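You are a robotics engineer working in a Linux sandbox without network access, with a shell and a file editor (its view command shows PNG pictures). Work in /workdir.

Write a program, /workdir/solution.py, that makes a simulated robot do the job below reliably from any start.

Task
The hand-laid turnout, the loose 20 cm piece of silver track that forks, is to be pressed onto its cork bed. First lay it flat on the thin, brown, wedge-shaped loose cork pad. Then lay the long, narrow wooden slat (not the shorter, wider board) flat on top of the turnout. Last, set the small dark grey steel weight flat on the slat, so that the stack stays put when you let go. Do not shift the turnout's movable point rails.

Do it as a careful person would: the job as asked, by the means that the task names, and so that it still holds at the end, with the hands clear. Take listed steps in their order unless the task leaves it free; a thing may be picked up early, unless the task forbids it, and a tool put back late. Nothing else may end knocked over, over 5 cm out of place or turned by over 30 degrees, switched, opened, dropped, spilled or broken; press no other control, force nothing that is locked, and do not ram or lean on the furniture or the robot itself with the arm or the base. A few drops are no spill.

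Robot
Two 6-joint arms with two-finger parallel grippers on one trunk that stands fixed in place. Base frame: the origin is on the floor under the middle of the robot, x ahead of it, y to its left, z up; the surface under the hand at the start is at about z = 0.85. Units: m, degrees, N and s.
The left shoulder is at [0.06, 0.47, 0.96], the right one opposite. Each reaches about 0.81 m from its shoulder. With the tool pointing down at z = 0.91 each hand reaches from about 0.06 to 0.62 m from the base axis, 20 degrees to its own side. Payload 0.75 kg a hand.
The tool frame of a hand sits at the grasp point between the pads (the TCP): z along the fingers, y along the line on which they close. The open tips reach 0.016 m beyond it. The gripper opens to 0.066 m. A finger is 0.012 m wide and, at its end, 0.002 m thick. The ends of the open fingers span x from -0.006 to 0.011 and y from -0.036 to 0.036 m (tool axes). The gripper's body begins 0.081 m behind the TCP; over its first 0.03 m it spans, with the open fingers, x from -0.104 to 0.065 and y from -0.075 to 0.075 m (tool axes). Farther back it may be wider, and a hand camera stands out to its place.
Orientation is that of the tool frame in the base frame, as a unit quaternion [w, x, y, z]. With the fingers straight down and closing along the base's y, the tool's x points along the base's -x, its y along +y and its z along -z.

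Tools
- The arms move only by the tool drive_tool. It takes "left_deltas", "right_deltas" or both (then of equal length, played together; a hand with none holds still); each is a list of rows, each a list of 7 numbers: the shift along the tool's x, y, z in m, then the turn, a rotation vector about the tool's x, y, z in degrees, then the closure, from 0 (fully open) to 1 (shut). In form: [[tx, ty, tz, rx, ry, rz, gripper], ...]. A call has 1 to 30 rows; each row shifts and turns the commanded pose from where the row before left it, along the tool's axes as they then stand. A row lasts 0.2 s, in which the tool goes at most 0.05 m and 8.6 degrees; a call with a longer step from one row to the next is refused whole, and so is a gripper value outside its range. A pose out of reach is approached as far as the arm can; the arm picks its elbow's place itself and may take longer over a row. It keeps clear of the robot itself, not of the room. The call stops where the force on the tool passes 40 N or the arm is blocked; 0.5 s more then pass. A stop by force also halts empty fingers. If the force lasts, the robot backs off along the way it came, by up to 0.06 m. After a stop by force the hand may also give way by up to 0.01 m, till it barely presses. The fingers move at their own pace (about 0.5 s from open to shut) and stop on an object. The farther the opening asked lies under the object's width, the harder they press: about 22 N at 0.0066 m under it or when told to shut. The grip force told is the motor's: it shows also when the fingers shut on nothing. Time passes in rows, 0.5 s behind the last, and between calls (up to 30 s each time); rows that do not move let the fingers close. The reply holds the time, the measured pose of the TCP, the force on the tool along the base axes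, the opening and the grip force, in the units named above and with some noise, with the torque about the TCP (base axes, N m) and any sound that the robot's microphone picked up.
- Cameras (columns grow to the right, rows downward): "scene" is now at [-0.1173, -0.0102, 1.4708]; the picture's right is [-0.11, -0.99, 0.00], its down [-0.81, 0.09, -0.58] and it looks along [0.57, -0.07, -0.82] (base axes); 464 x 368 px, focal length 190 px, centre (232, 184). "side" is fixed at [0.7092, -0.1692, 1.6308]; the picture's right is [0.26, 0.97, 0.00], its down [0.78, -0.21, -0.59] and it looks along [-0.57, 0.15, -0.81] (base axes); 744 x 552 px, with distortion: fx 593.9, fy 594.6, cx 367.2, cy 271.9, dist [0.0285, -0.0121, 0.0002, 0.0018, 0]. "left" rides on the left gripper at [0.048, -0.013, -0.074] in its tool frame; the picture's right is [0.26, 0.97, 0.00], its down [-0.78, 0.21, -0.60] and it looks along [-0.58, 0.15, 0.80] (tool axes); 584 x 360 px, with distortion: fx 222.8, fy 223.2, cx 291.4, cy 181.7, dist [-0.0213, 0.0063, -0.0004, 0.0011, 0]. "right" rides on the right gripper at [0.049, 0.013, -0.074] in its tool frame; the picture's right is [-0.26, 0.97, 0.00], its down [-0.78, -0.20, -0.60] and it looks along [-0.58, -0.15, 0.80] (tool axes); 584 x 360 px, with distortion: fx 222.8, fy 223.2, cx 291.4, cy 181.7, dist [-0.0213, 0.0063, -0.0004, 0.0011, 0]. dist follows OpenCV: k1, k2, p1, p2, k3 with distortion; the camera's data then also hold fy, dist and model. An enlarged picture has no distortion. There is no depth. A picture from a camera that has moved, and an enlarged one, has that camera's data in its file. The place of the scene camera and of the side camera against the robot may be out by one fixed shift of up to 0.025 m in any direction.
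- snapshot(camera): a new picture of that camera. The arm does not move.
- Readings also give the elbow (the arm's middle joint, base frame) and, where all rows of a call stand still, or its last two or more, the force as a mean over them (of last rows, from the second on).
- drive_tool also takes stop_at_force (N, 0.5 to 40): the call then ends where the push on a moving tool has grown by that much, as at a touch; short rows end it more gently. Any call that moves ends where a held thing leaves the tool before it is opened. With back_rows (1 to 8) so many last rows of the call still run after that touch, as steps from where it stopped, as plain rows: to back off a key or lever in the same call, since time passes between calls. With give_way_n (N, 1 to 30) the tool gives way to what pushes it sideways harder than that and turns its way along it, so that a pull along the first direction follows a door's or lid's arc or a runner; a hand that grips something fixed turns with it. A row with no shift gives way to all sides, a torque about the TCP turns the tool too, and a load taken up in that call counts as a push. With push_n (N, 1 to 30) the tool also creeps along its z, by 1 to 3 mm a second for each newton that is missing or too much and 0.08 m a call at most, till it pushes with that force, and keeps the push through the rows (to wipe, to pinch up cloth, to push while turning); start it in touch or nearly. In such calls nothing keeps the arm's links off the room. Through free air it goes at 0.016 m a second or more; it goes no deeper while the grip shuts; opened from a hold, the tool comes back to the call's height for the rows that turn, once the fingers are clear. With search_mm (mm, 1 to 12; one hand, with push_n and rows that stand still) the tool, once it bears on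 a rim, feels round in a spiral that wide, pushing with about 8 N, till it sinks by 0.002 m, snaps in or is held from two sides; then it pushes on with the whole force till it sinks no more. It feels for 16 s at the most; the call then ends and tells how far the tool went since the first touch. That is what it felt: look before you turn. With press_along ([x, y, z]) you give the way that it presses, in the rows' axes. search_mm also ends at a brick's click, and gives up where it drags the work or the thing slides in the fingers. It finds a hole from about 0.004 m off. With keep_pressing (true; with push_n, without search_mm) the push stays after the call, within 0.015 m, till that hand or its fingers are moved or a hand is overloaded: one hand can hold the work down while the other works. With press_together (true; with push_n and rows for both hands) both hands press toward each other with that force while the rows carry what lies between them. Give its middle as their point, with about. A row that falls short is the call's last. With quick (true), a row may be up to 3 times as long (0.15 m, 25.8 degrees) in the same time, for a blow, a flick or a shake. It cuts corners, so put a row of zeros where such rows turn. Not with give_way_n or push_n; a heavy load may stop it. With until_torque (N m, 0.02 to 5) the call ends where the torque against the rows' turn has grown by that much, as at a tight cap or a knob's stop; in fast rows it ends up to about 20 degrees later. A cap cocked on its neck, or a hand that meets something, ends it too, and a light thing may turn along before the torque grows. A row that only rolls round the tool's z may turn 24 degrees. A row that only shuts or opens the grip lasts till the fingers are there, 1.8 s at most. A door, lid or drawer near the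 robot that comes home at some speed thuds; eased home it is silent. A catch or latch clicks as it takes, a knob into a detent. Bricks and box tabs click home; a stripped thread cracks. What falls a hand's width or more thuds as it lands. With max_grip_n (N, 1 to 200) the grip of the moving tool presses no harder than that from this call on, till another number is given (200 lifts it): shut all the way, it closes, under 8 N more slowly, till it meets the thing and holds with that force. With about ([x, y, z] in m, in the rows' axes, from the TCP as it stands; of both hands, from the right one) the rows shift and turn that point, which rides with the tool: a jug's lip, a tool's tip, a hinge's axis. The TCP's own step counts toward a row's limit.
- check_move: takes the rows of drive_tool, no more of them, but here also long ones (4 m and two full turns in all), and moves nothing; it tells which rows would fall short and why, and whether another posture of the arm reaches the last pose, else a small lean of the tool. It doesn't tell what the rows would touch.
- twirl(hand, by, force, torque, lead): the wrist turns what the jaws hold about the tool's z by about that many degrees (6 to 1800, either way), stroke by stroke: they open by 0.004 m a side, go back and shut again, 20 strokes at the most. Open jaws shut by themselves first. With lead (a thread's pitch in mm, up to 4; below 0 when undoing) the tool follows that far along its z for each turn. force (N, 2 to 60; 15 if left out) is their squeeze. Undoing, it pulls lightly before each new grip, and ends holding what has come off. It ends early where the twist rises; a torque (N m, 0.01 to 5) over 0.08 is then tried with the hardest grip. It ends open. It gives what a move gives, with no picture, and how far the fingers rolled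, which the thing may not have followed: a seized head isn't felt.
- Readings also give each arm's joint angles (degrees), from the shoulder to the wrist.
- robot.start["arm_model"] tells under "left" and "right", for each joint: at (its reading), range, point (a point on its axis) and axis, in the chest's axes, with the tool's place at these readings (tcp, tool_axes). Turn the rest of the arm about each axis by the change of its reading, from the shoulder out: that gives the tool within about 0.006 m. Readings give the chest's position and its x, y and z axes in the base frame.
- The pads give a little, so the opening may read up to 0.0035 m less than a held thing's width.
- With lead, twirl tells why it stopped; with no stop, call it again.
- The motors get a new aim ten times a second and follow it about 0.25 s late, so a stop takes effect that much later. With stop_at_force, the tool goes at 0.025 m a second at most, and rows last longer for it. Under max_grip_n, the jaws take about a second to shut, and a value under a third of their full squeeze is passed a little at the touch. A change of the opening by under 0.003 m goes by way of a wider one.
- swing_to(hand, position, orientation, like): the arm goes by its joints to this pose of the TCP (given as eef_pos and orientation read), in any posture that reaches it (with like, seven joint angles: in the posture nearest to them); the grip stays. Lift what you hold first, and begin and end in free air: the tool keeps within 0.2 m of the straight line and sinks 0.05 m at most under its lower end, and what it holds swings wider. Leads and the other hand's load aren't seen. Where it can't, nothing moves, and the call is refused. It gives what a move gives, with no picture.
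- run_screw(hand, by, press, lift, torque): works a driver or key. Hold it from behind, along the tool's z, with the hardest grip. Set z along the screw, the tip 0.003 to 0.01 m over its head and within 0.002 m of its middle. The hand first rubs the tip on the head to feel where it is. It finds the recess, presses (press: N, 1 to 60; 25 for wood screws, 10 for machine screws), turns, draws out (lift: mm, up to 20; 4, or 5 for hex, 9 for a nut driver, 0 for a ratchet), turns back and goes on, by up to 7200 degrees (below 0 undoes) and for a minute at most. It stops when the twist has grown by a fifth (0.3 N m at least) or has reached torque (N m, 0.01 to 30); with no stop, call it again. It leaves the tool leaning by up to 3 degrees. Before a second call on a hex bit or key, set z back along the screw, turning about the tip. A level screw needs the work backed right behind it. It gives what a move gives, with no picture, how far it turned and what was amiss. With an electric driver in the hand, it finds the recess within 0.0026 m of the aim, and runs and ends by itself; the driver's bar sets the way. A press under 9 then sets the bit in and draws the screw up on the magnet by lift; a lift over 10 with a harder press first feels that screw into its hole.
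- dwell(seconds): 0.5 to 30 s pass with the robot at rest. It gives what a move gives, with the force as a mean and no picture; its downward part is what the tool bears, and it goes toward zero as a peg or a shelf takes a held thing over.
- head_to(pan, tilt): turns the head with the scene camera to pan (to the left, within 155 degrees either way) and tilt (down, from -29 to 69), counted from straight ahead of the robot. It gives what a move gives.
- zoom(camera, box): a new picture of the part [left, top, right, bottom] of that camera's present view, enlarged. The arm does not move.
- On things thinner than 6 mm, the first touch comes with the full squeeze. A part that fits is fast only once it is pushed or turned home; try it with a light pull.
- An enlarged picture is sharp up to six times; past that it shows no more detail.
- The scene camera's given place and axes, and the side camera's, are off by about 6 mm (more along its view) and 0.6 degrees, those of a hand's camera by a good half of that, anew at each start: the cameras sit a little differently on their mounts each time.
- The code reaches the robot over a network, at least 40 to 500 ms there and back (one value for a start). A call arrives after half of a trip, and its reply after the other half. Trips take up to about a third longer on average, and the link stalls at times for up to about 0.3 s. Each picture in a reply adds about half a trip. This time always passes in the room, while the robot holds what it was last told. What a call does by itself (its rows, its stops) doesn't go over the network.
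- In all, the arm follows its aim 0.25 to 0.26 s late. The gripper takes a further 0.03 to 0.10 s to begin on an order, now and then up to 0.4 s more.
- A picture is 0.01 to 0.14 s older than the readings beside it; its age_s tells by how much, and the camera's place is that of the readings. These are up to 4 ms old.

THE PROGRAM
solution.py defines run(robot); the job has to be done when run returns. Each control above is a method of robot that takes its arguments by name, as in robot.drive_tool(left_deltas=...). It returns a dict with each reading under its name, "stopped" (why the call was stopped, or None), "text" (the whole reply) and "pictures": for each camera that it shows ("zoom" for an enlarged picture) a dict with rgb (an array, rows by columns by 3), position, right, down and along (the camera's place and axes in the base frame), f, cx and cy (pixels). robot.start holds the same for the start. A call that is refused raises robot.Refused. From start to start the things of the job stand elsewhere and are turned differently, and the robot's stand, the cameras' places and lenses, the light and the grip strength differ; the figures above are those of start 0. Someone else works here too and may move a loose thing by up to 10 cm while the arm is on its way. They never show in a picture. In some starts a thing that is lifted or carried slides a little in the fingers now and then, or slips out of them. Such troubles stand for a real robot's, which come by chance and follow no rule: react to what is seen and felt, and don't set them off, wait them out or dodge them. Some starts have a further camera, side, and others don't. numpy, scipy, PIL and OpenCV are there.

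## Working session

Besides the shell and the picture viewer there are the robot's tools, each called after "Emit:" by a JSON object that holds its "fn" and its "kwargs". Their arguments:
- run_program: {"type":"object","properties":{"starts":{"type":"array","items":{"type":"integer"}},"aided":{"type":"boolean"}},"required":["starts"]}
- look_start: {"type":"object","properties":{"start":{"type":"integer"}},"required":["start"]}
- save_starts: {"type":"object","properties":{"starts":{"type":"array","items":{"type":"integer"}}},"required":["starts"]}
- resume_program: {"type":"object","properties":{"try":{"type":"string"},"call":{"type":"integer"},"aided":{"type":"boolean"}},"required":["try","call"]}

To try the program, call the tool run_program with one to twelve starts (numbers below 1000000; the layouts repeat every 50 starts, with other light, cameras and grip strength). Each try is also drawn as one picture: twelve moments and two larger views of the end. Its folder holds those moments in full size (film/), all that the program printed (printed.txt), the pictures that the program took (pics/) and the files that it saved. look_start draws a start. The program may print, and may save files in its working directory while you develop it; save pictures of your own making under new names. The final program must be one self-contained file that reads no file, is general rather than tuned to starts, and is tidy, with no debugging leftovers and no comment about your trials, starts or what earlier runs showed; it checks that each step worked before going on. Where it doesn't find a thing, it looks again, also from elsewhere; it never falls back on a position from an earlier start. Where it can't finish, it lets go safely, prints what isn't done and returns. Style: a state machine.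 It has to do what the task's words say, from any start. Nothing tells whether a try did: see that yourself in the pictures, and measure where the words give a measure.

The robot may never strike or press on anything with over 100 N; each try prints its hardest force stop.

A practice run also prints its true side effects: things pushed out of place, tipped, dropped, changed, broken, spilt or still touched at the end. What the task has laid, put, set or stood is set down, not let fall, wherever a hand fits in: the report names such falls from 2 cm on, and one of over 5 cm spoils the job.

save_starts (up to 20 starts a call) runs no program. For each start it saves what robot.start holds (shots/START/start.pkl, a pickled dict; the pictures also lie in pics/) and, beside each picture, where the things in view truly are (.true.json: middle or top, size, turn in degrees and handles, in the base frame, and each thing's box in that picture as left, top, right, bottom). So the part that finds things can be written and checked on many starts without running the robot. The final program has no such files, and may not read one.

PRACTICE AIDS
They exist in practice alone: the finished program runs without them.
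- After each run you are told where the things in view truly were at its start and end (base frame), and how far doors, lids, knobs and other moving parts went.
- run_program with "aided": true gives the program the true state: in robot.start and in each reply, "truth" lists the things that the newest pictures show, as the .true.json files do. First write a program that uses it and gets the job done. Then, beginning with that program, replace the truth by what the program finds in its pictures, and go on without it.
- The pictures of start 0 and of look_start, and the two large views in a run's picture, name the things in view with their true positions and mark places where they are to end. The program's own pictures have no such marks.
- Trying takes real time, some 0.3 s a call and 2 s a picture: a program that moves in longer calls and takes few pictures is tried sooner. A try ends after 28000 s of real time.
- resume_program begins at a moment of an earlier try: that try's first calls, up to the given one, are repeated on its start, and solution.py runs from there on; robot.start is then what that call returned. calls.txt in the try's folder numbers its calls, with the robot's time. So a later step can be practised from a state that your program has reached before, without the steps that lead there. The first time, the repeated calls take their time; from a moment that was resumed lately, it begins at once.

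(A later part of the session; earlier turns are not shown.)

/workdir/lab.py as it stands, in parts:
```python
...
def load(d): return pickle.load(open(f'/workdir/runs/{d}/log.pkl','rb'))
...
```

View /workdir/runs/007_start2/film.png

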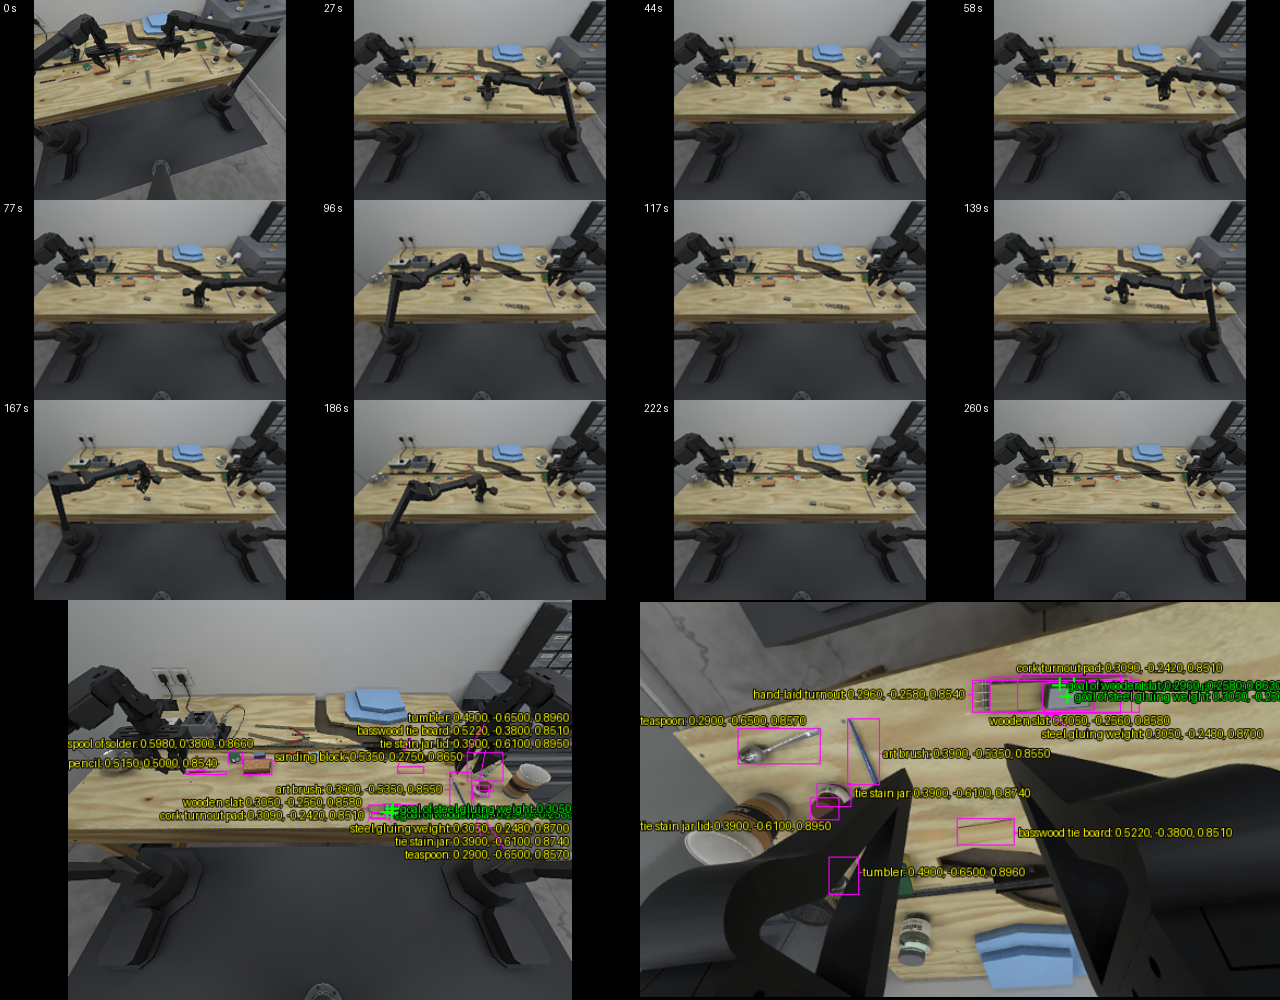

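```bash
cd /workdir; cat > tr.py <<'EOF'
import pickle,sys,re
d=sys.argv[1]; lo,hi=(int(sys.argv[2]),int(sys.argv[3])) if len(sys.argv)>2 else (0,9999)
skip=sys.argv[4].split(',') if len(sys.argv)>4 else []
L=pickle.load(open(f'runs/{d}/log.pkl','rb')); lines={}
for l in open(f'runs/{d}/trace.txt'):
    m=re.match(r'\s*(\d+)\s+[\d.]+ (.*)',l)
    if m: lines.setdefault(int(m[1]),[]).append(re.sub(r'\s+',' ',m[2].replace('np.float64','').replace('array','')))
last={}
for i,(n,k,o) in enumerate(L):
    ch=[]
    for t in o.get('truth') or []:
        nm={'hand-laid turnout':'T','cork turnout pad':'P','wooden slat':'S','steel gluing weight':'W','point blades':'BLADES','throw bar':'BAR'}.get(t['name'])
        if not nm: continue
        v=t['now'] if 'now' in t else (*[round(c*1e3) for c in t['centre']],t['yaw'],t['tilt'],round(1e3*(t['foot_top_z'][1]-t['foot_top_z'][0])))
        if last.get(nm)!=v: ch.append(f'{nm}{v}'); last[nm]=v
    if lo<=i<=hi:
        ls=[l for l in lines.get(i,[]) if not any(l.strip().startswith(s) for s in skip)]
        if ch or ls or o.get('stopped'): print(i,n[:5],' ;'.join(ls),('STOP '+o['stopped'][:40]) if o.get('stopped') else '','<<',*ch) if ch or o.get('stopped') else print(i,n[:5],' ;'.join(ls))
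EOF
python3 tr.py 007_start5 0 90 look,settle,down,known; echo; python3 tr.py 007_start2 0 190 look,settle,down,known
```

```text
0 start prepare  << T(359, -60, 851, -90.0, 90, 3) P(366, -191, 851, -11.0, 0, 3) S(395, 201, 852, 123.0, 0, 4) W(288, 60, 860, 4.0, 0, 20) BLADES0.0
6 zoom calibrated [True, True] [0.06 0.29 0. ] 1.01 ;decide ; searched weight (([284.03, 62.2 , 850. ]), (4.3)) 0.91 ; searched slat (([391.07, 206.48, 850. ]), (124.0)) 0.72 ; searched turnout (([357.19, -50.59, 850. ]), (-2.6)) 0.84 ; searched cork pad (([ 364.3 , -193.61, 850. ]), (-6.6)) 0.85 ;PLAN turnout right offset 0.01 flip 0 pitch 0 seat [ 0.36 -0.19 0.85] -7 cost 0.2 ;approach  << BAR0.0
8 snaps  confirm turnout [1.05 0.05 0. ] -0.0 score 0.86 share 0.79
10 snaps  confirm turnout [-0.55 0.2 0. ] -0.1 score 0.87 share 0.74
11 drive grasp
14 drive  opening 21.2 [ 1.12 -2.24 4.02]  << T(379, -65, 852, -89.0, 90, 4) BLADES1.2 BAR0.0018
15 snaps  load [ 1.05 -0.98 0. ] 2.1 score 0.79 share 0.44 open 21.2
16 drive   << T(379, -63, 893, -89.0, 90, 4)
17 snaps  load [3.83 1.43 0. ] -1.7 score 0.69 share 0.49 open 21.1 ;carry
18 drive   << T(347, -255, 890, -93.0, 90, 4)
19 snaps  load [0. 0.08 0. ] -0.1 score 0.68 share 0.49 open 21.1 ; confirm cork pad [-0.4 -0.75 0. ] 0.2 score 0.89 share 0.49
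20 drive   << T(379, -205, 862, -93.0, 90, 3)
21 snaps  load [3.6 0. 0. ] -0.6 score 0.72 share 0.37 open 21.1  << T(379, -205, 862, -93.0, 90, 4)
22 drive set_down  << T(375, -206, 859, -92.0, 90, 3)
23 drive   << T(376, -206, 858, -92.0, 90, 5)
24 drive   << T(376, -206, 858, -93.0, 90, 5)
25 snaps  load [0.22 0. 0. ] 0.0 score 0.73 share 0.38 open 21.1 ; landed [0.98 0.05 2.46] [ 0.22 -0.3 -0.17] ;let_go
26 drive   << T(377, -205, 854, -93.0, 90, 3)
28 swing survey
30 zoom decide ;PLAN slat left offset 0.0 flip 180 pitch 0 spot [0.35 0. 0.85] 60 cost 8.9 ;approach
32 snaps  confirm slat [-1.3 2.05 0. ] -2.0 score 0.45 share 0.79
34 snaps  confirm slat [-1.25 1.4 0. ] -0.8 score 0.48 share 0.81
35 drive grasp
42 drive  opening 31.0 [ 0.05 0.09 -3.54]  << S(393, 200, 853, 123.0, 0, 5)
43 snaps  load [-2.18 2.77 0. ] -0.9 score 0.52 share 0.62 open 31.0
44 drive   << S(394, 199, 893, 123.0, 0, 5)
45 snaps  load [-0.38 -0.45 0. ] 0.7 score 0.75 share 0.66 open 31.0 ;carry  << S(394, 199, 893, 123.0, 1, 5)
46 drive   << S(351, -3, 858, 59.0, 0, 6)
47 snaps  load [-0.08 0.6 0. ] 0.0 score 0.63 share 0.63 open 31.0  << S(351, -3, 858, 59.0, 0, 5)
48 drive   << S(347, -1, 858, 59.0, 0, 6)
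49 drive   << S(347, 0, 856, 59.0, 0, 5)
50 drive   << S(349, -2, 860, 59.0, 1, 6)
51 drive set_down  << S(349, -2, 859, 59.0, 1, 5)
52 drive   << S(348, 0, 853, 60.0, 0, 4)
53 drive   << S(348, 0, 853, 59.0, 0, 5)
54 drive   << S(349, 0, 853, 59.0, 0, 6)
55 drive   << S(349, -1, 853, 60.0, 1, 6)
56 snaps  load [-0.08 -0.37 0. ] 0.0 score 0.67 share 0.64 open 30.9 ; landed [ 0.66 -0.05 0.26] [-0.31 -0.09 0.33] ;let_go
57 drive   << S(349, -1, 852, 60.0, 0, 4)
59 swing survey
61 zoom decide ;PLAN slat right offset 0.0 flip 0 pitch 0 seat [ 0.37 -0.2 0.86] -5 cost 0.3 ;approach
63 snaps  confirm slat [1.05 1.55 0. ] -0.9 score 0.60 share 0.83
65 snaps  confirm slat [1.45 0.9 0. ] -0.3 score 0.59 share 0.75
67 drive grasp
70 drive  opening 31.2 [ 1.36 -0.98 4.17]  << S(353, -3, 853, 59.0, 1, 5)
71 snaps  load [ 3. -1.05 -0. ] -1.7 score 0.58 share 0.63 open 31.2
72 drive   << S(353, 0, 894, 59.0, 1, 6)
73 snaps  load [-0.15 -0.9 -0. ] 0.6 score 0.72 share 0.64 open 31.2 ;carry  << S(353, 0, 894, 59.0, 1, 5)
74 drive   << S(342, -245, 893, -6.0, 1, 6)
75 snaps  load [ 0.22 -0.3 -0. ] 0.3 score 0.80 share 0.65 open 31.2 ; confirm turnout [ 0.5 -1.35 0. ] -0.6 score 0.77 share 0.30  << S(342, -245, 893, -6.0, 1, 5)
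76 drive   << S(370, -198, 865, -6.0, 1, 6)
77 snaps  load [-0.68 -0.3 0. ] 1.0 score 0.49 share 0.54 open 31.2
78 drive set_down  << S(370, -197, 863, -7.0, 1, 6)
79 drive   << S(370, -197, 860, -7.0, 1, 5)
80 drive   << S(370, -197, 859, -7.0, 1, 5)
82 drive   << T(377, -205, 854, -93.0, 90, 4) S(371, -197, 858, -7.0, 1, 5) BLADES1.3 BAR0.002
83 drive   << T(378, -204, 854, -93.0, 90, 3) P(366, -191, 851, -11.0, 0, 4) S(372, -196, 857, -7.0, 0, 5)
84 snaps  load [1.5 3.37 0. ] -2.5 score 0.31 share 0.58 open 31.2 ; landed [ 0.99 0.94 -1.5 ] [ 0.47 -0.47 -0.15] ;let_go
85 drive   << P(366, -191, 851, -11.0, 0, 3) S(372, -196, 858, -7.0, 0, 4)
87 swing survey
89 zoom decide ; searched slat (([296.4 , 380.05, 850. ]), (89.7)) 0.39 ; searched turnout (([626.65, 230.48, 850. ]), (93.1)) 0.40 ;TROUBLE no hand can bring the turnout to its place ;recover ;survey

0 start prepare  << T(359, -60, 851, -90.0, 90, 3) P(307, -247, 851, -102.0, 0, 3) S(454, 108, 852, -75.0, 0, 4) W(369, 104, 860, 73.0, 0, 20) BLADES0.0 BAR0.0
6 zoom calibrated [True, True] [0.4 0.3 0. ] 1.0 ;decide ; searched weight (([376.42, 103.05, 850. ]), (73.1)) 0.92 ; searched slat (([463.75, 108.36, 850. ]), (105.3)) 0.67 ; searched turnout (([367.88, -54.78, 850. ]), (-3.1)) 0.84 ; searched cork pad (([ 311.57, -249.58, 850. ]), (-98.3)) 0.86 ;PLAN turnout right offset 0.01 flip 180 pitch 0 seat [ 0.31 -0.25 0.85] -98 cost 1.3 ;approach
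8 snaps  confirm turnout [ 3.2 -0.4 0. ] 0.1 score 0.87 share 0.83
10 snaps  confirm turnout [ 3.4 -0.35 0. ] 0.1 score 0.87 share 0.77
12 drive grasp
16 drive  opening 22.1 [0.04 1.86 1.13]  << T(375, -57, 853, -90.0, 90, 4) BLADES0.3 BAR0.0005
17 snaps  load [4.88 1.58 0. ] 0.0 score 0.71 share 0.62 open 22.1
18 drive   << T(376, -57, 892, -90.0, 90, 4)
19 snaps  load [7.88 0.38 0. ] 0.1 score 0.80 share 0.51 open 22.1 ;carry
20 drive   << T(242, -268, 891, 175.0, 90, 4)
21 snaps  load [ 5.48 -1.95 -0. ] -2.3 score 0.68 share 0.54 open 22.1 ; confirm cork pad [ 1.55 -0.15 0. ] 0.1 score 0.89 share 0.56
22 drive   << T(297, -243, 862, 177.0, 90, 4)
23 snaps  load [-1.43 2.55 0. ] 2.8 score 0.72 share 0.56 open 22.1  << T(297, -243, 861, 177.0, 90, 4)
24 drive set_down  << T(296, -244, 861, 174.0, 90, 5)
25 drive   << T(295, -244, 857, 174.0, 90, 4)
26 drive   << T(295, -244, 856, 174.0, 90, 4)
27 drive   << T(295, -244, 855, 174.0, 90, 4)
28 drive   << P(307, -246, 851, -102.0, 0, 3)
29 snaps  load [ 0. -0.45 0. ] -0.5 score 0.82 share 0.57 open 22.1 ; landed [-0.64 0.55 -0.33] [ 0.09 -0.24 -0.29] ;let_go
30 drive   << T(295, -243, 854, 174.0, 90, 3)
32 swing survey
34 zoom decide ;PLAN turnout right offset 0.01 flip 180 pitch 0 seat [ 0.31 -0.25 0.85] -98 cost 11.2 ;approach
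36 snaps  confirm turnout [2.35 3.25 0. ] -0.1 score 0.84 share 0.82
38 snaps  confirm turnout [1.5 3.05 0. ] 0.1 score 0.84 share 0.79
39 drive grasp
41 drive   << T(296, -243, 854, 174.0, 90, 3)
42 drive   << P(308, -245, 851, -102.0, 0, 3)
43 drive   << T(296, -242, 854, 174.0, 90, 3)
44 drive  opening 21.3 [1.69 1.09 0.77]  << T(292, -266, 856, 175.0, 89, 5) P(308, -244, 851, -102.0, 0, 3) BLADES0.6 BAR0.0009
45 snaps  load [ 3.67 2.55 -0. ] 1.8 score 0.63 share 0.59 open 21.3
46 drive   << T(290, -264, 898, 175.0, 89, 6)
47 snaps  load [ 1.27 -2.7 0. ] -3.4 score 0.67 share 0.61 open 21.2 ;carry
48 drive   << T(241, -281, 892, 177.0, 89, 5)
49 snaps  load [-0.37 -0. -0. ] -0.2 score 0.61 share 0.54 open 21.2 ; confirm cork pad [-1.65 0.3 0. ] 0.3 score 0.89 share 0.51
50 drive   << T(297, -263, 863, 178.0, 89, 5)
51 snaps  load [1.5 1.95 0. ] 2.7 score 0.66 share 0.54 open 21.2
52 drive   << T(294, -262, 860, 175.0, 89, 5)
53 drive set_down  << T(293, -260, 861, 175.0, 89, 5)
54 drive   << T(294, -260, 857, 175.0, 89, 5)
55 drive   << T(294, -261, 857, 175.0, 89, 5)
57 drive   << T(294, -260, 856, 175.0, 89, 5)
58 snaps  load [-1.95 0.52 0. ] 0.3 score 0.64 share 0.59 open 21.2 ; landed [1.31 1.92 0.17] [ 0.16 -0.06 0.2 ] ;let_go
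59 drive   << T(294, -260, 854, 174.0, 90, 3) P(307, -243, 851, -102.0, 0, 3)
61 swing survey
63 zoom decide ;PLAN slat left offset 0.0 flip 180 pitch 0 spot [ 0.32 -0.01 0.85] 90 cost 8.2 ;approach
65 snaps  confirm slat [-1.85 0.65 0. ] 2.1 score 0.39 share 0.80
67 snaps  confirm slat [-1.65 0.55 0. ] 0.8 score 0.41 share 0.80
68 drive grasp
71 drive  opening 30.8 [ 1.2 -0.4 2.4]  << S(456, 107, 853, -75.0, 0, 5)
72 snaps  load [-4.05 -0.75 0. ] 2.1 score 0.33 share 0.65 open 30.8
73 drive   << S(454, 108, 884, -75.0, 2, 9)
74 snaps  load [4.58 0.67 0. ] 0.3 score 0.54 share 0.60 open 30.8 ;carry  << S(454, 108, 885, -75.0, 2, 9)
75 drive   << S(307, -21, 859, -91.0, 1, 7)
76 snaps  load [ 0.9 0.15 -0. ] -0.1 score 0.55 share 0.58 open 30.8
77 drive TROUBLE left arm: stopped in row 2 (left hand): the held thing left the tool; the commanded pose is now the measured one ;recover ;let_go STOP stopped in row 2 (left hand): the held t << S(309, -20, 852, -90.0, 0, 4)
78 drive   << S(312, -20, 852, -90.0, 0, 4)
80 swing survey
82 zoom decide ; searched slat (([321.18, -21.94, 850. ]), (90.0)) 0.78 ;PLAN slat right offset 0.0 flip 0 pitch 0 seat [ 0.31 -0.25 0.86] 80 cost 0.1 ;approach
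84 snaps  confirm slat [ 0.7 -0.35 0. ] 0.7 score 0.59 share 0.81
86 snaps  confirm slat [ 0.55 -0.15 0. ] 0.6 score 0.55 share 0.80
90 drive grasp
94 drive  opening 30.6 [ 1.19 -1.75 1.22]  << S(316, -20, 853, -90.0, 0, 4)
95 snaps  load [ 1.95 -2.78 0. ] 1.4 score 0.52 share 0.64 open 30.6
96 drive   << S(311, -22, 892, -90.0, 1, 7)
97 snaps  load [-0.3 0.6 0. ] -1.0 score 0.83 share 0.64 open 30.6 ;carry
98 drive   << S(250, -268, 890, -100.0, 0, 6)
99 snaps  load [ 0. -1.5 0. ] 1.5 score 0.46 share 0.65 open 30.6 ; confirm turnout [0.5 0.3 0. ] 1.3 score 0.61 share 0.50
100 drive   << S(297, -252, 863, -102.0, 1, 7)
101 snaps  load [7.2 3.3 0. ] -2.9 score 0.37 share 0.63 open 30.6  << S(297, -252, 862, -102.0, 1, 7)
102 drive   << S(299, -258, 863, -99.0, 0, 6)
103 drive   << S(304, -258, 865, -99.0, 0, 6)
104 drive set_down  << S(302, -259, 864, -99.0, 0, 4)
105 drive   << S(302, -258, 862, -99.0, 0, 6)
106 drive   << S(302, -258, 859, -99.0, 0, 5)
107 drive   << T(294, -260, 854, 174.0, 90, 4) S(302, -257, 858, -99.0, 0, 6)
108 drive   << P(308, -243, 851, -102.0, 0, 4) S(302, -257, 857, -99.0, 0, 5)
109 drive   << T(295, -259, 853, 174.0, 90, 3) S(303, -257, 857, -99.0, 0, 5)
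110 snaps  load [ 6.97 -2.02 0. ] 3.4 score 0.42 share 0.69 open 30.6 ; landed [ 4.88 8.46 -2.08] [ 0.48 -0.31 3.19] ;let_go
111 drive   << T(295, -259, 854, 174.0, 90, 3) P(308, -243, 851, -102.0, 0, 3) S(303, -257, 858, -99.0, 0, 4)
113 swing survey
115 zoom decide ;PLAN weight left offset 0.0 flip 180 pitch 0 spot [0.36 0. 0.85] 75 cost 17.5 ;approach
117 snaps  confirm weight [ 1. -1. 0.] 0.0 score 0.94 share 1.00
119 snaps  confirm weight [ 1. -1. 0.] 0.0 score 0.94 share 1.00
122 drive grasp
124 drive  opening 24.6 [-0.32 -0.81 -0.38]  << W(368, 104, 860, 73.0, 0, 20)
125 snaps  load [ 0.98 -0.45 0. ] 0.2 score 0.91 share 0.48 open 24.6
126 drive   << W(367, 106, 884, 73.0, 1, 21)
127 snaps  load [ 0. -0. 0.] 0.0 score 0.90 share 0.54 open 24.6 ;carry  << W(367, 106, 884, 73.0, 1, 20)
128 drive   << W(350, -1, 867, 75.0, 0, 20)
129 snaps  load [0. 0. 0.] 0.0 score 0.92 share 0.56 open 24.6
130 drive set_down  << W(351, 1, 865, 74.0, 0, 20)
131 drive   << W(351, 2, 860, 75.0, 0, 20)
132 drive   << W(351, 2, 861, 75.0, 0, 20)
133 drive   << W(351, 2, 860, 75.0, 0, 20)
134 drive   << W(351, 2, 860, 74.0, 0, 20)
135 snaps  load [ 0. -0. 0.] 0.0 score 0.93 share 0.52 open 24.6 ; landed [ 0.22 0.41 -0.22] [ 0.08 -0.07 -0.15] ;let_go
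138 swing survey
140 zoom decide ;PLAN weight right offset 0.0 flip 0 pitch 0 seat [ 0.31 -0.25 0.86] 81 cost 5.2 ;approach
142 snaps  confirm weight [ 0.05 -0.8 0. ] -0.8 score 0.94 share 1.00
144 snaps  confirm weight [ 0. -1. 0.] 0.0 score 0.93 share 1.00
148 drive grasp
150 drive  opening 24.8 [-0.74 0.77 -2.77]
151 snaps  load [ 0. -2.4 0. ] -0.3 score 0.89 share 0.45 open 24.8
152 drive   << W(351, 3, 886, 75.0, 1, 21)
153 snaps  load [0. 0.07 0. ] -0.2 score 0.88 share 0.45 open 24.8 ;carry
154 drive TROUBLE right arm: stopped in row 11 (right hand): the held thing left the tool; the commanded pose is now the measured one ;recover ;let_go STOP stopped in row 11 (right hand): the held << W(323, -89, 860, 80.0, 0, 20)
157 swing survey
159 zoom decide ; searched weight (([330.49, -91.42, 850. ]), (80.0)) 0.92 ;PLAN weight right offset 0.0 flip 0 pitch 0 seat [ 0.31 -0.25 0.86] 81 cost 0.4 ;approach
161 snaps  confirm weight [-0.5 -0.6 0. ] -0.2 score 0.94 share 1.00
163 snaps  confirm weight [-0.5 -0.5 0. ] 0.0 score 0.94 share 1.00
167 drive grasp
169 drive  opening 24.5 [0.35 1.55 0.24]  << W(324, -89, 860, 80.0, 0, 20)
170 snaps  load [-0.45 -1.13 -0. ] 0.5 score 0.93 share 0.41 open 24.5
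171 drive   << W(322, -91, 886, 80.0, 1, 21)
172 snaps  load [-0.15 -1.57 0. ] -1.4 score 0.87 share 0.46 open 24.5 ;carry
173 drive   << W(248, -269, 891, 82.0, 0, 20)
174 snaps  load [ 0.07 -1.57 0. ] 4.8 score 0.79 share 0.55 open 24.5 ; confirm slat [-0.6 -0.05 0. ] 0.0 score 0.40 share 0.50
175 drive   << W(300, -250, 879, 76.0, 0, 20)
176 snaps  load [ 0.15 1.2 -0. ] -4.1 score 0.86 share 0.44 open 24.5
177 drive set_down  << W(303, -250, 875, 81.0, 0, 20)
178 drive   << W(302, -250, 871, 81.0, 0, 20)
179 drive   << W(303, -249, 871, 81.0, 0, 20)
180 drive   << T(295, -259, 854, 174.0, 90, 4) S(303, -257, 858, -99.0, 0, 5) W(303, -249, 870, 81.0, 0, 20)
181 drive   << T(295, -259, 854, 174.0, 90, 3) P(309, -243, 851, -102.0, 0, 4) S(304, -256, 857, -99.0, 0, 5) W(304, -249, 869, 81.0, 0, 21) BAR0.001
182 drive   << T(296, -259, 853, 174.0, 90, 4) P(309, -242, 851, -102.0, 1, 5) S(304, -256, 857, -99.0, 1, 6) W(305, -248, 869, 81.0, 1, 20) BLADES0.7 BAR0.0011
183 snaps  load [-0.07 -0.15 0. ] 0.3 score 0.85 share 0.46 open 24.5 ; landed [ 2.41 1.4 -1.49] [ 0.4 -0.67 0.44] ;let_go
184 drive   << T(296, -258, 854, 174.0, 90, 3) P(309, -242, 851, -102.0, 0, 3) S(305, -256, 858, -99.0, 0, 4) W(305, -248, 870, 81.0, 0, 20)
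186 swing survey
188 zoom decide
```

```bash
cd /workdir; python3 tr.py 007_start0 7 95 look,settle,known,confirm | cut -c1-200| grep -v "snaps $"; echo; python3 tr.py 007_start6 7 45 look,settle,known,confirm | cut -c1-200; python3 -c "
import cv2,numpy as np
a=[cv2.resize(cv2.imread(f'runs/007_start{s}/pics/{n:03d}_right.png')[:260,150:450],None,fx=2,fy=2,interpolation=cv2.INTER_CUBIC) for s,n in ((5,11),(5,16),(5,18),(2,11),(2,18),(2,20))]
cv2.imwrite('v/a.png',np.vstack([np.hstack(a[:3]),np.hstack(a[3:])]))"
```

```text
7 drive   << BAR0.0
9 drive   << T(358, -106, 851, -95.0, 90, 3)
10 snaps TROUBLE the turnout is not where it was ;recover ;let_go
13 swing survey
15 zoom decide ; searched turnout (([358.19, -94.95, 850. ]), (-8.3)) 0.85 ;PLAN turnout right offset 0.01 flip 180 pitch 0 seat [ 0.4 -0.26 0.85] -112 cost 1.2 ;approach
19 snaps grasp
20 drive  down 2.0 [-0.3 0.6 2.2] [-0.01 0.16 0.1 ] [2.5 3.9 7. ]
21 drive  down 0.5 [ 0.37 -0.55 -0. ] [-0.38 -0.04 0.19] [-1.6 -2.3 3.8]
22 drive  down -1.0 [-0.67 -0.17 -2.27] [-0.03 0.03 0.17] [ 8.5 9.6 -5.1]
23 drive  down -2.5 [-0.56 -0.15 -2.14] [0.1 0.13 0.17] [ -8.9 -10.9 1.6]
24 drive  down -4.0 [ 0.08 0.42 -2.79] [ 0.17 -0.11 -0.41] [-8. -9.5 4.5]
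25 drive  down -5.5 [ 0.28 0.51 -2.89] [ 0.17 -0.11 -0.18] [-3.2 -2.8 8.9]
26 drive  opening 21.7 [ 0.46 0.09 -2.9 ]  << T(381, -110, 854, -94.0, 90, 3)
27 snaps  load [ 4.42 -0.3 0. ] 1.1 score 0.66 share 0.63 open 21.7
28 drive   << T(382, -110, 892, -94.0, 90, 3)
29 snaps  load [ 2.7 -0.23 0. ] -0.2 score 0.62 share 0.63 open 21.7 ;carry
30 drive   << T(327, -282, 892, 162.0, 90, 4)
31 snaps  load [7.2 0.37 0. ] 0.1 score 0.71 share 0.59 open 21.7
32 drive   << T(387, -271, 866, 160.0, 91, 6)
33 snaps  load [-3.07 0.52 -0. ] 1.0 score 0.60 share 0.43 open 21.2
34 drive set_down  << T(386, -274, 864, 160.0, 91, 5)
35 drive  down 2.0 [ 0.67 -1.13 1.42] [ 0.33 -0.19 -0.23] [3.4 2.3 6.7]  << T(386, -275, 860, 160.0, 90, 4)
36 drive  down 0.5 [ 0.24 -0.15 1.55] [-0.04 -0.02 0.09] [-12.2 -9.7 -1.1]  << T(385, -274, 861, 160.0, 91, 5)
37 drive  down -1.0 [-0.73 -0.94 -1.09] [-0.09 -0.19 0.32] [4.4 1.1 5.8]  << T(385, -275, 858, 160.0, 91, 5)
38 drive  down -2.5 [-0.01 0.86 -1.96] [ 0.21 -0.26 -0.19] [-10.9 -7.7 1.8]  << T(385, -273, 857, 160.0, 90, 4)
39 drive  down -4.0 [ 1.82 1.06 -1.77] [ 0.44 -0.4 -0.1 ] [-13.4 -8.5 -0.2]  << T(387, -273, 857, 160.0, 90, 4)
40 snaps  load [-0.97 -0.53 0. ] -0.3 score 0.64 share 0.54 open 21.2 ; landed [ 1.88 2. -1.59] [ 0.33 -0.3 -0.33] ;let_go
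41 drive   << T(387, -273, 854, 160.0, 90, 3)
43 swing survey
45 zoom decide ;PLAN slat left offset 0.0 flip 180 pitch 0 spot [0.35 0. 0.85] 60 cost 8.6 ;approach
51 drive grasp
52 drive  down 2.0 [ 0.73 -0.06 3.77] [0.22 0.08 0.2 ] [ 3.4 -2.3 6.3]
53 drive  down 0.5 [ 1.01 -0.21 1.75] [ 0.02 -0.17 -0.68] [ 2.4 -2.6 5.7]
54 drive  down -1.0 [ 0.28 -0.93 -0.42] [-0.13 0.01 -0.45] [ 2.6 -3.1 5.9]
55 drive  down -2.5 [ 0.05 -1.05 -2.13] [-0.14 0.01 -0.31] [ 2. -0.8 5.5]
56 drive  down -4.0 [ 0.14 -0.87 -3.24] [ 0.07 -0.13 0.19] [ 2.5 -0.7 5.5]
57 drive  down -5.5 [ 0.1 -0.86 -4.53] [-0.14 0.03 -0.5 ] [ 1.9 -2.3 6.9]
58 drive  down -7.0 [ 0.65 -0.05 -5.85] [ 0.07 -0.1 -0.19] [ 1.7 -3.1 8.1]
59 drive  down -8.5 [ 0.82 -0.23 -5.9 ] [-0.09 -0.07 -0.11] [-1.3 0.2 10.1]
60 drive  opening 30.9 [ 1.61 -0.51 -5.88]  << S(411, 111, 852, -118.0, 0, 5)
61 snaps  load [-0.6 1.65 -0. ] 0.1 score 0.51 share 0.63 open 30.9
62 drive   << S(410, 112, 890, -118.0, 0, 5)
63 snaps  load [ 0.75 -0.07 -0. ] 0.1 score 0.81 share 0.64 open 30.9 ;carry
64 drive   << S(336, -3, 862, -120.0, 0, 5)
65 snaps  load [0.22 0.45 0. ] 0.3 score 0.60 share 0.63 open 30.9
66 drive   << S(347, -8, 862, -120.0, 0, 6)
67 drive set_down  << S(345, -7, 855, -120.0, 0, 5)
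68 drive  down 2.0 [-0.27 -0.29 2.86] [ 0.08 0.01 -0.09] [ 16.6 -23.7 -1.7]
69 drive  down 0.5 [-0.28 0.06 1.82] [ 0.03 -0.15 0.13] [ 14.5 -24.9 -1. ]  << S(345, -7, 854, -120.0, 0, 5)
70 drive  down -1.0 [-0.3 0.39 0.22] [-0.08 0.07 -0.15] [-13.4 18.3 1.5]  << S(345, -7, 853, -120.0, 0, 5)
71 drive  down -2.5 [ 0.92 -1.16 0.36] [-0.38 -0.12 0.1 ] [-13. 21.1 1.1]  << S(346, -8, 853, -120.0, 0, 5)
72 snaps  load [-0.08 -0.22 0. ] -0.5 score 0.65 share 0.62 open 30.9 ; landed [ 1.23 -2. 0.48] [-0.4 -0.02 -0.28] ;let_go  << S(347, -8, 853, -120.0, 0, 5)
73 drive   << S(347, -8, 852, -120.0, 0, 4)
75 swing survey
77 zoom decide ;PLAN slat right offset 0.0 flip 0 pitch 0 seat [ 0.39 -0.26 0.86] 67 cost 0.2 ;approach
83 drive grasp
84 drive  down 2.0 [-0.29 -0.07 0.92] [0.04 0.21 0.18] [4.2 4.8 6.5]
85 drive  down 0.5 [0.12 0.71 0.09] [0.15 0.01 0.17] [4. 5.1 5.9]
86 drive  down -1.0 [ 0.01 0.62 -0.4 ] [-0.01 0.06 0.27] [3.2 3.6 6.6]
87 drive  down -2.5 [-0.2 0.22 -1. ] [-0.01 0.06 0.26] [ 0. -0.2 5.6]
88 drive  down -4.0 [-0.12 0.42 -3.7 ] [0.14 0.01 0.24] [3.2 4.8 9.3]
89 drive  down -5.5 [-0.12 0.52 -3.7 ] [0.14 0.01 0.24] [ 5.9 9.6 13.3]
90 drive  opening 30.9 [-2.5 1.89 -3.67]  << S(344, -7, 853, -119.0, 0, 4)
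91 snaps  load [ 4.43 0.82 -0. ] 0.6 score 0.48 share 0.63 open 30.9
92 drive   << S(346, -8, 892, -120.0, 1, 6)
93 snaps  load [-0.38 -0.52 0. ] -0.4 score 0.78 share 0.66 open 30.9 ;carry
94 drive   << S(337, -272, 890, -113.0, 1, 6)
95 snaps  load [-5.48 1.13 0. ] -0.5 score 0.56 share 0.61 open 30.9

13 drive grasp
14 drive  down 2.0 [-0.47 0.18 5.08] [ 0.16 -0.34 0.06] [2.4 4. 8.5]
15 drive  down 0.5 [-0.04 1.09 5.03] [ 0.4 -0.36 0.07] [-3.1 -1.9 9.9]
16 drive  opening 17.1 [2.2 1.9 4.93] ;TROUBLE the turnout is not properly between the fingers ;recover  << T(428, -13, 851, -91.0, 90, 3) BAR0.0001
17 drive set_down  << T(428, -13, 860, -91.0, 85, 21)
18 drive  down 2.0 [1.02 0.62 3.39] [ 0.36 -0.02 -0.06] [3.5 4.4 5.5]  << T(430, -12, 853, -91.0, 89, 7)
19 drive  down 0.5 [0.63 0.01 0.87] [ 0.24 -0.01 -0.1 ] [1. 2.2 5.1]  << T(430, -13, 852, -92.0, 90, 4)
20 drive  down -1.0 [0.53 0.21 0.47] [ 0.24 -0.01 -0.11] [3. 3.2 4.8]  << T(430, -13, 852, -92.0, 90, 3)
21 drive  down -2.5 [0.84 0.67 0.13] [ 0.34 -0.24 -0.11] [3.2 5. 9.8]  << T(430, -12, 851, -92.0, 90, 3)
22 snaps  load [4.28 3.38 0. ] 1.9 score 0.54 share 0.45 open 16.9 ; landed [5.15 4.03 0.28] [ 0.33 -0.33 1.89] ;let_go
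25 swing survey
27 zoom decide ; searched turnout (([433.74, 6.16, 850. ]), (-4.6)) 0.80 ;PLAN turnout right offset 0.01 flip 0 pitch 16 seat [ 0.37 -0.19 0.85] 98 cost 8.4 ;approach
35 drive grasp
36 drive  down 2.0 [1.01 0.68 5.61] [ 0.19 -0.38 -0.01] [3.7 4.9 5.1]
37 drive  opening 19.5 [0.61 1.05 5.68]  << T(457, -13, 852, -88.0, 90, 3) BLADES0.1
38 snaps  load [ 6.3 0.83 -0. ] 4.3 score 0.74 share 0.47 open 19.5
39 drive TROUBLE right arm: stopped in row 1 (right hand): the held thing left the tool; the commanded pose is now the measured one ;recover ;let_go STOP stopped in row 1 (right hand): the held  << T(
40 drive   << T(458, -12, 851, -89.0, 90, 3)
42 swing survey
44 zoom decide ;PLAN turnout right offset 0.01 flip 0 pitch 16 seat [ 0.37 -0.19 0.85] 98 cost 7.3 ;approach[ WARN:0@0.055] global loadsave.cpp:275 findDecoder imread_('runs/007_start5/pics/016_right.png'): can't open/read file: check file path/integrity
Traceback (most recent call last):
  File "<string>", line 3, in <module>
    a=[cv2.resize(cv2.imread(f'runs/007_start{s}/pics/{n:03d}_right.png')[:260,150:450],None,fx=2,fy=2,interpolation=cv2.INTER_CUBIC) for s,n in ((5,11),(5,16),(5,18),(2,11),(2,18),(2,20))]
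                  ~~~~~~~~~~~~~~~~~~~~~~~~~~~~~~~~~~~~~~~~~~~~~~~~~~~~~~~^^^^^^^^^^^^^^
TypeError: 'NoneType' object is not subscriptable
```

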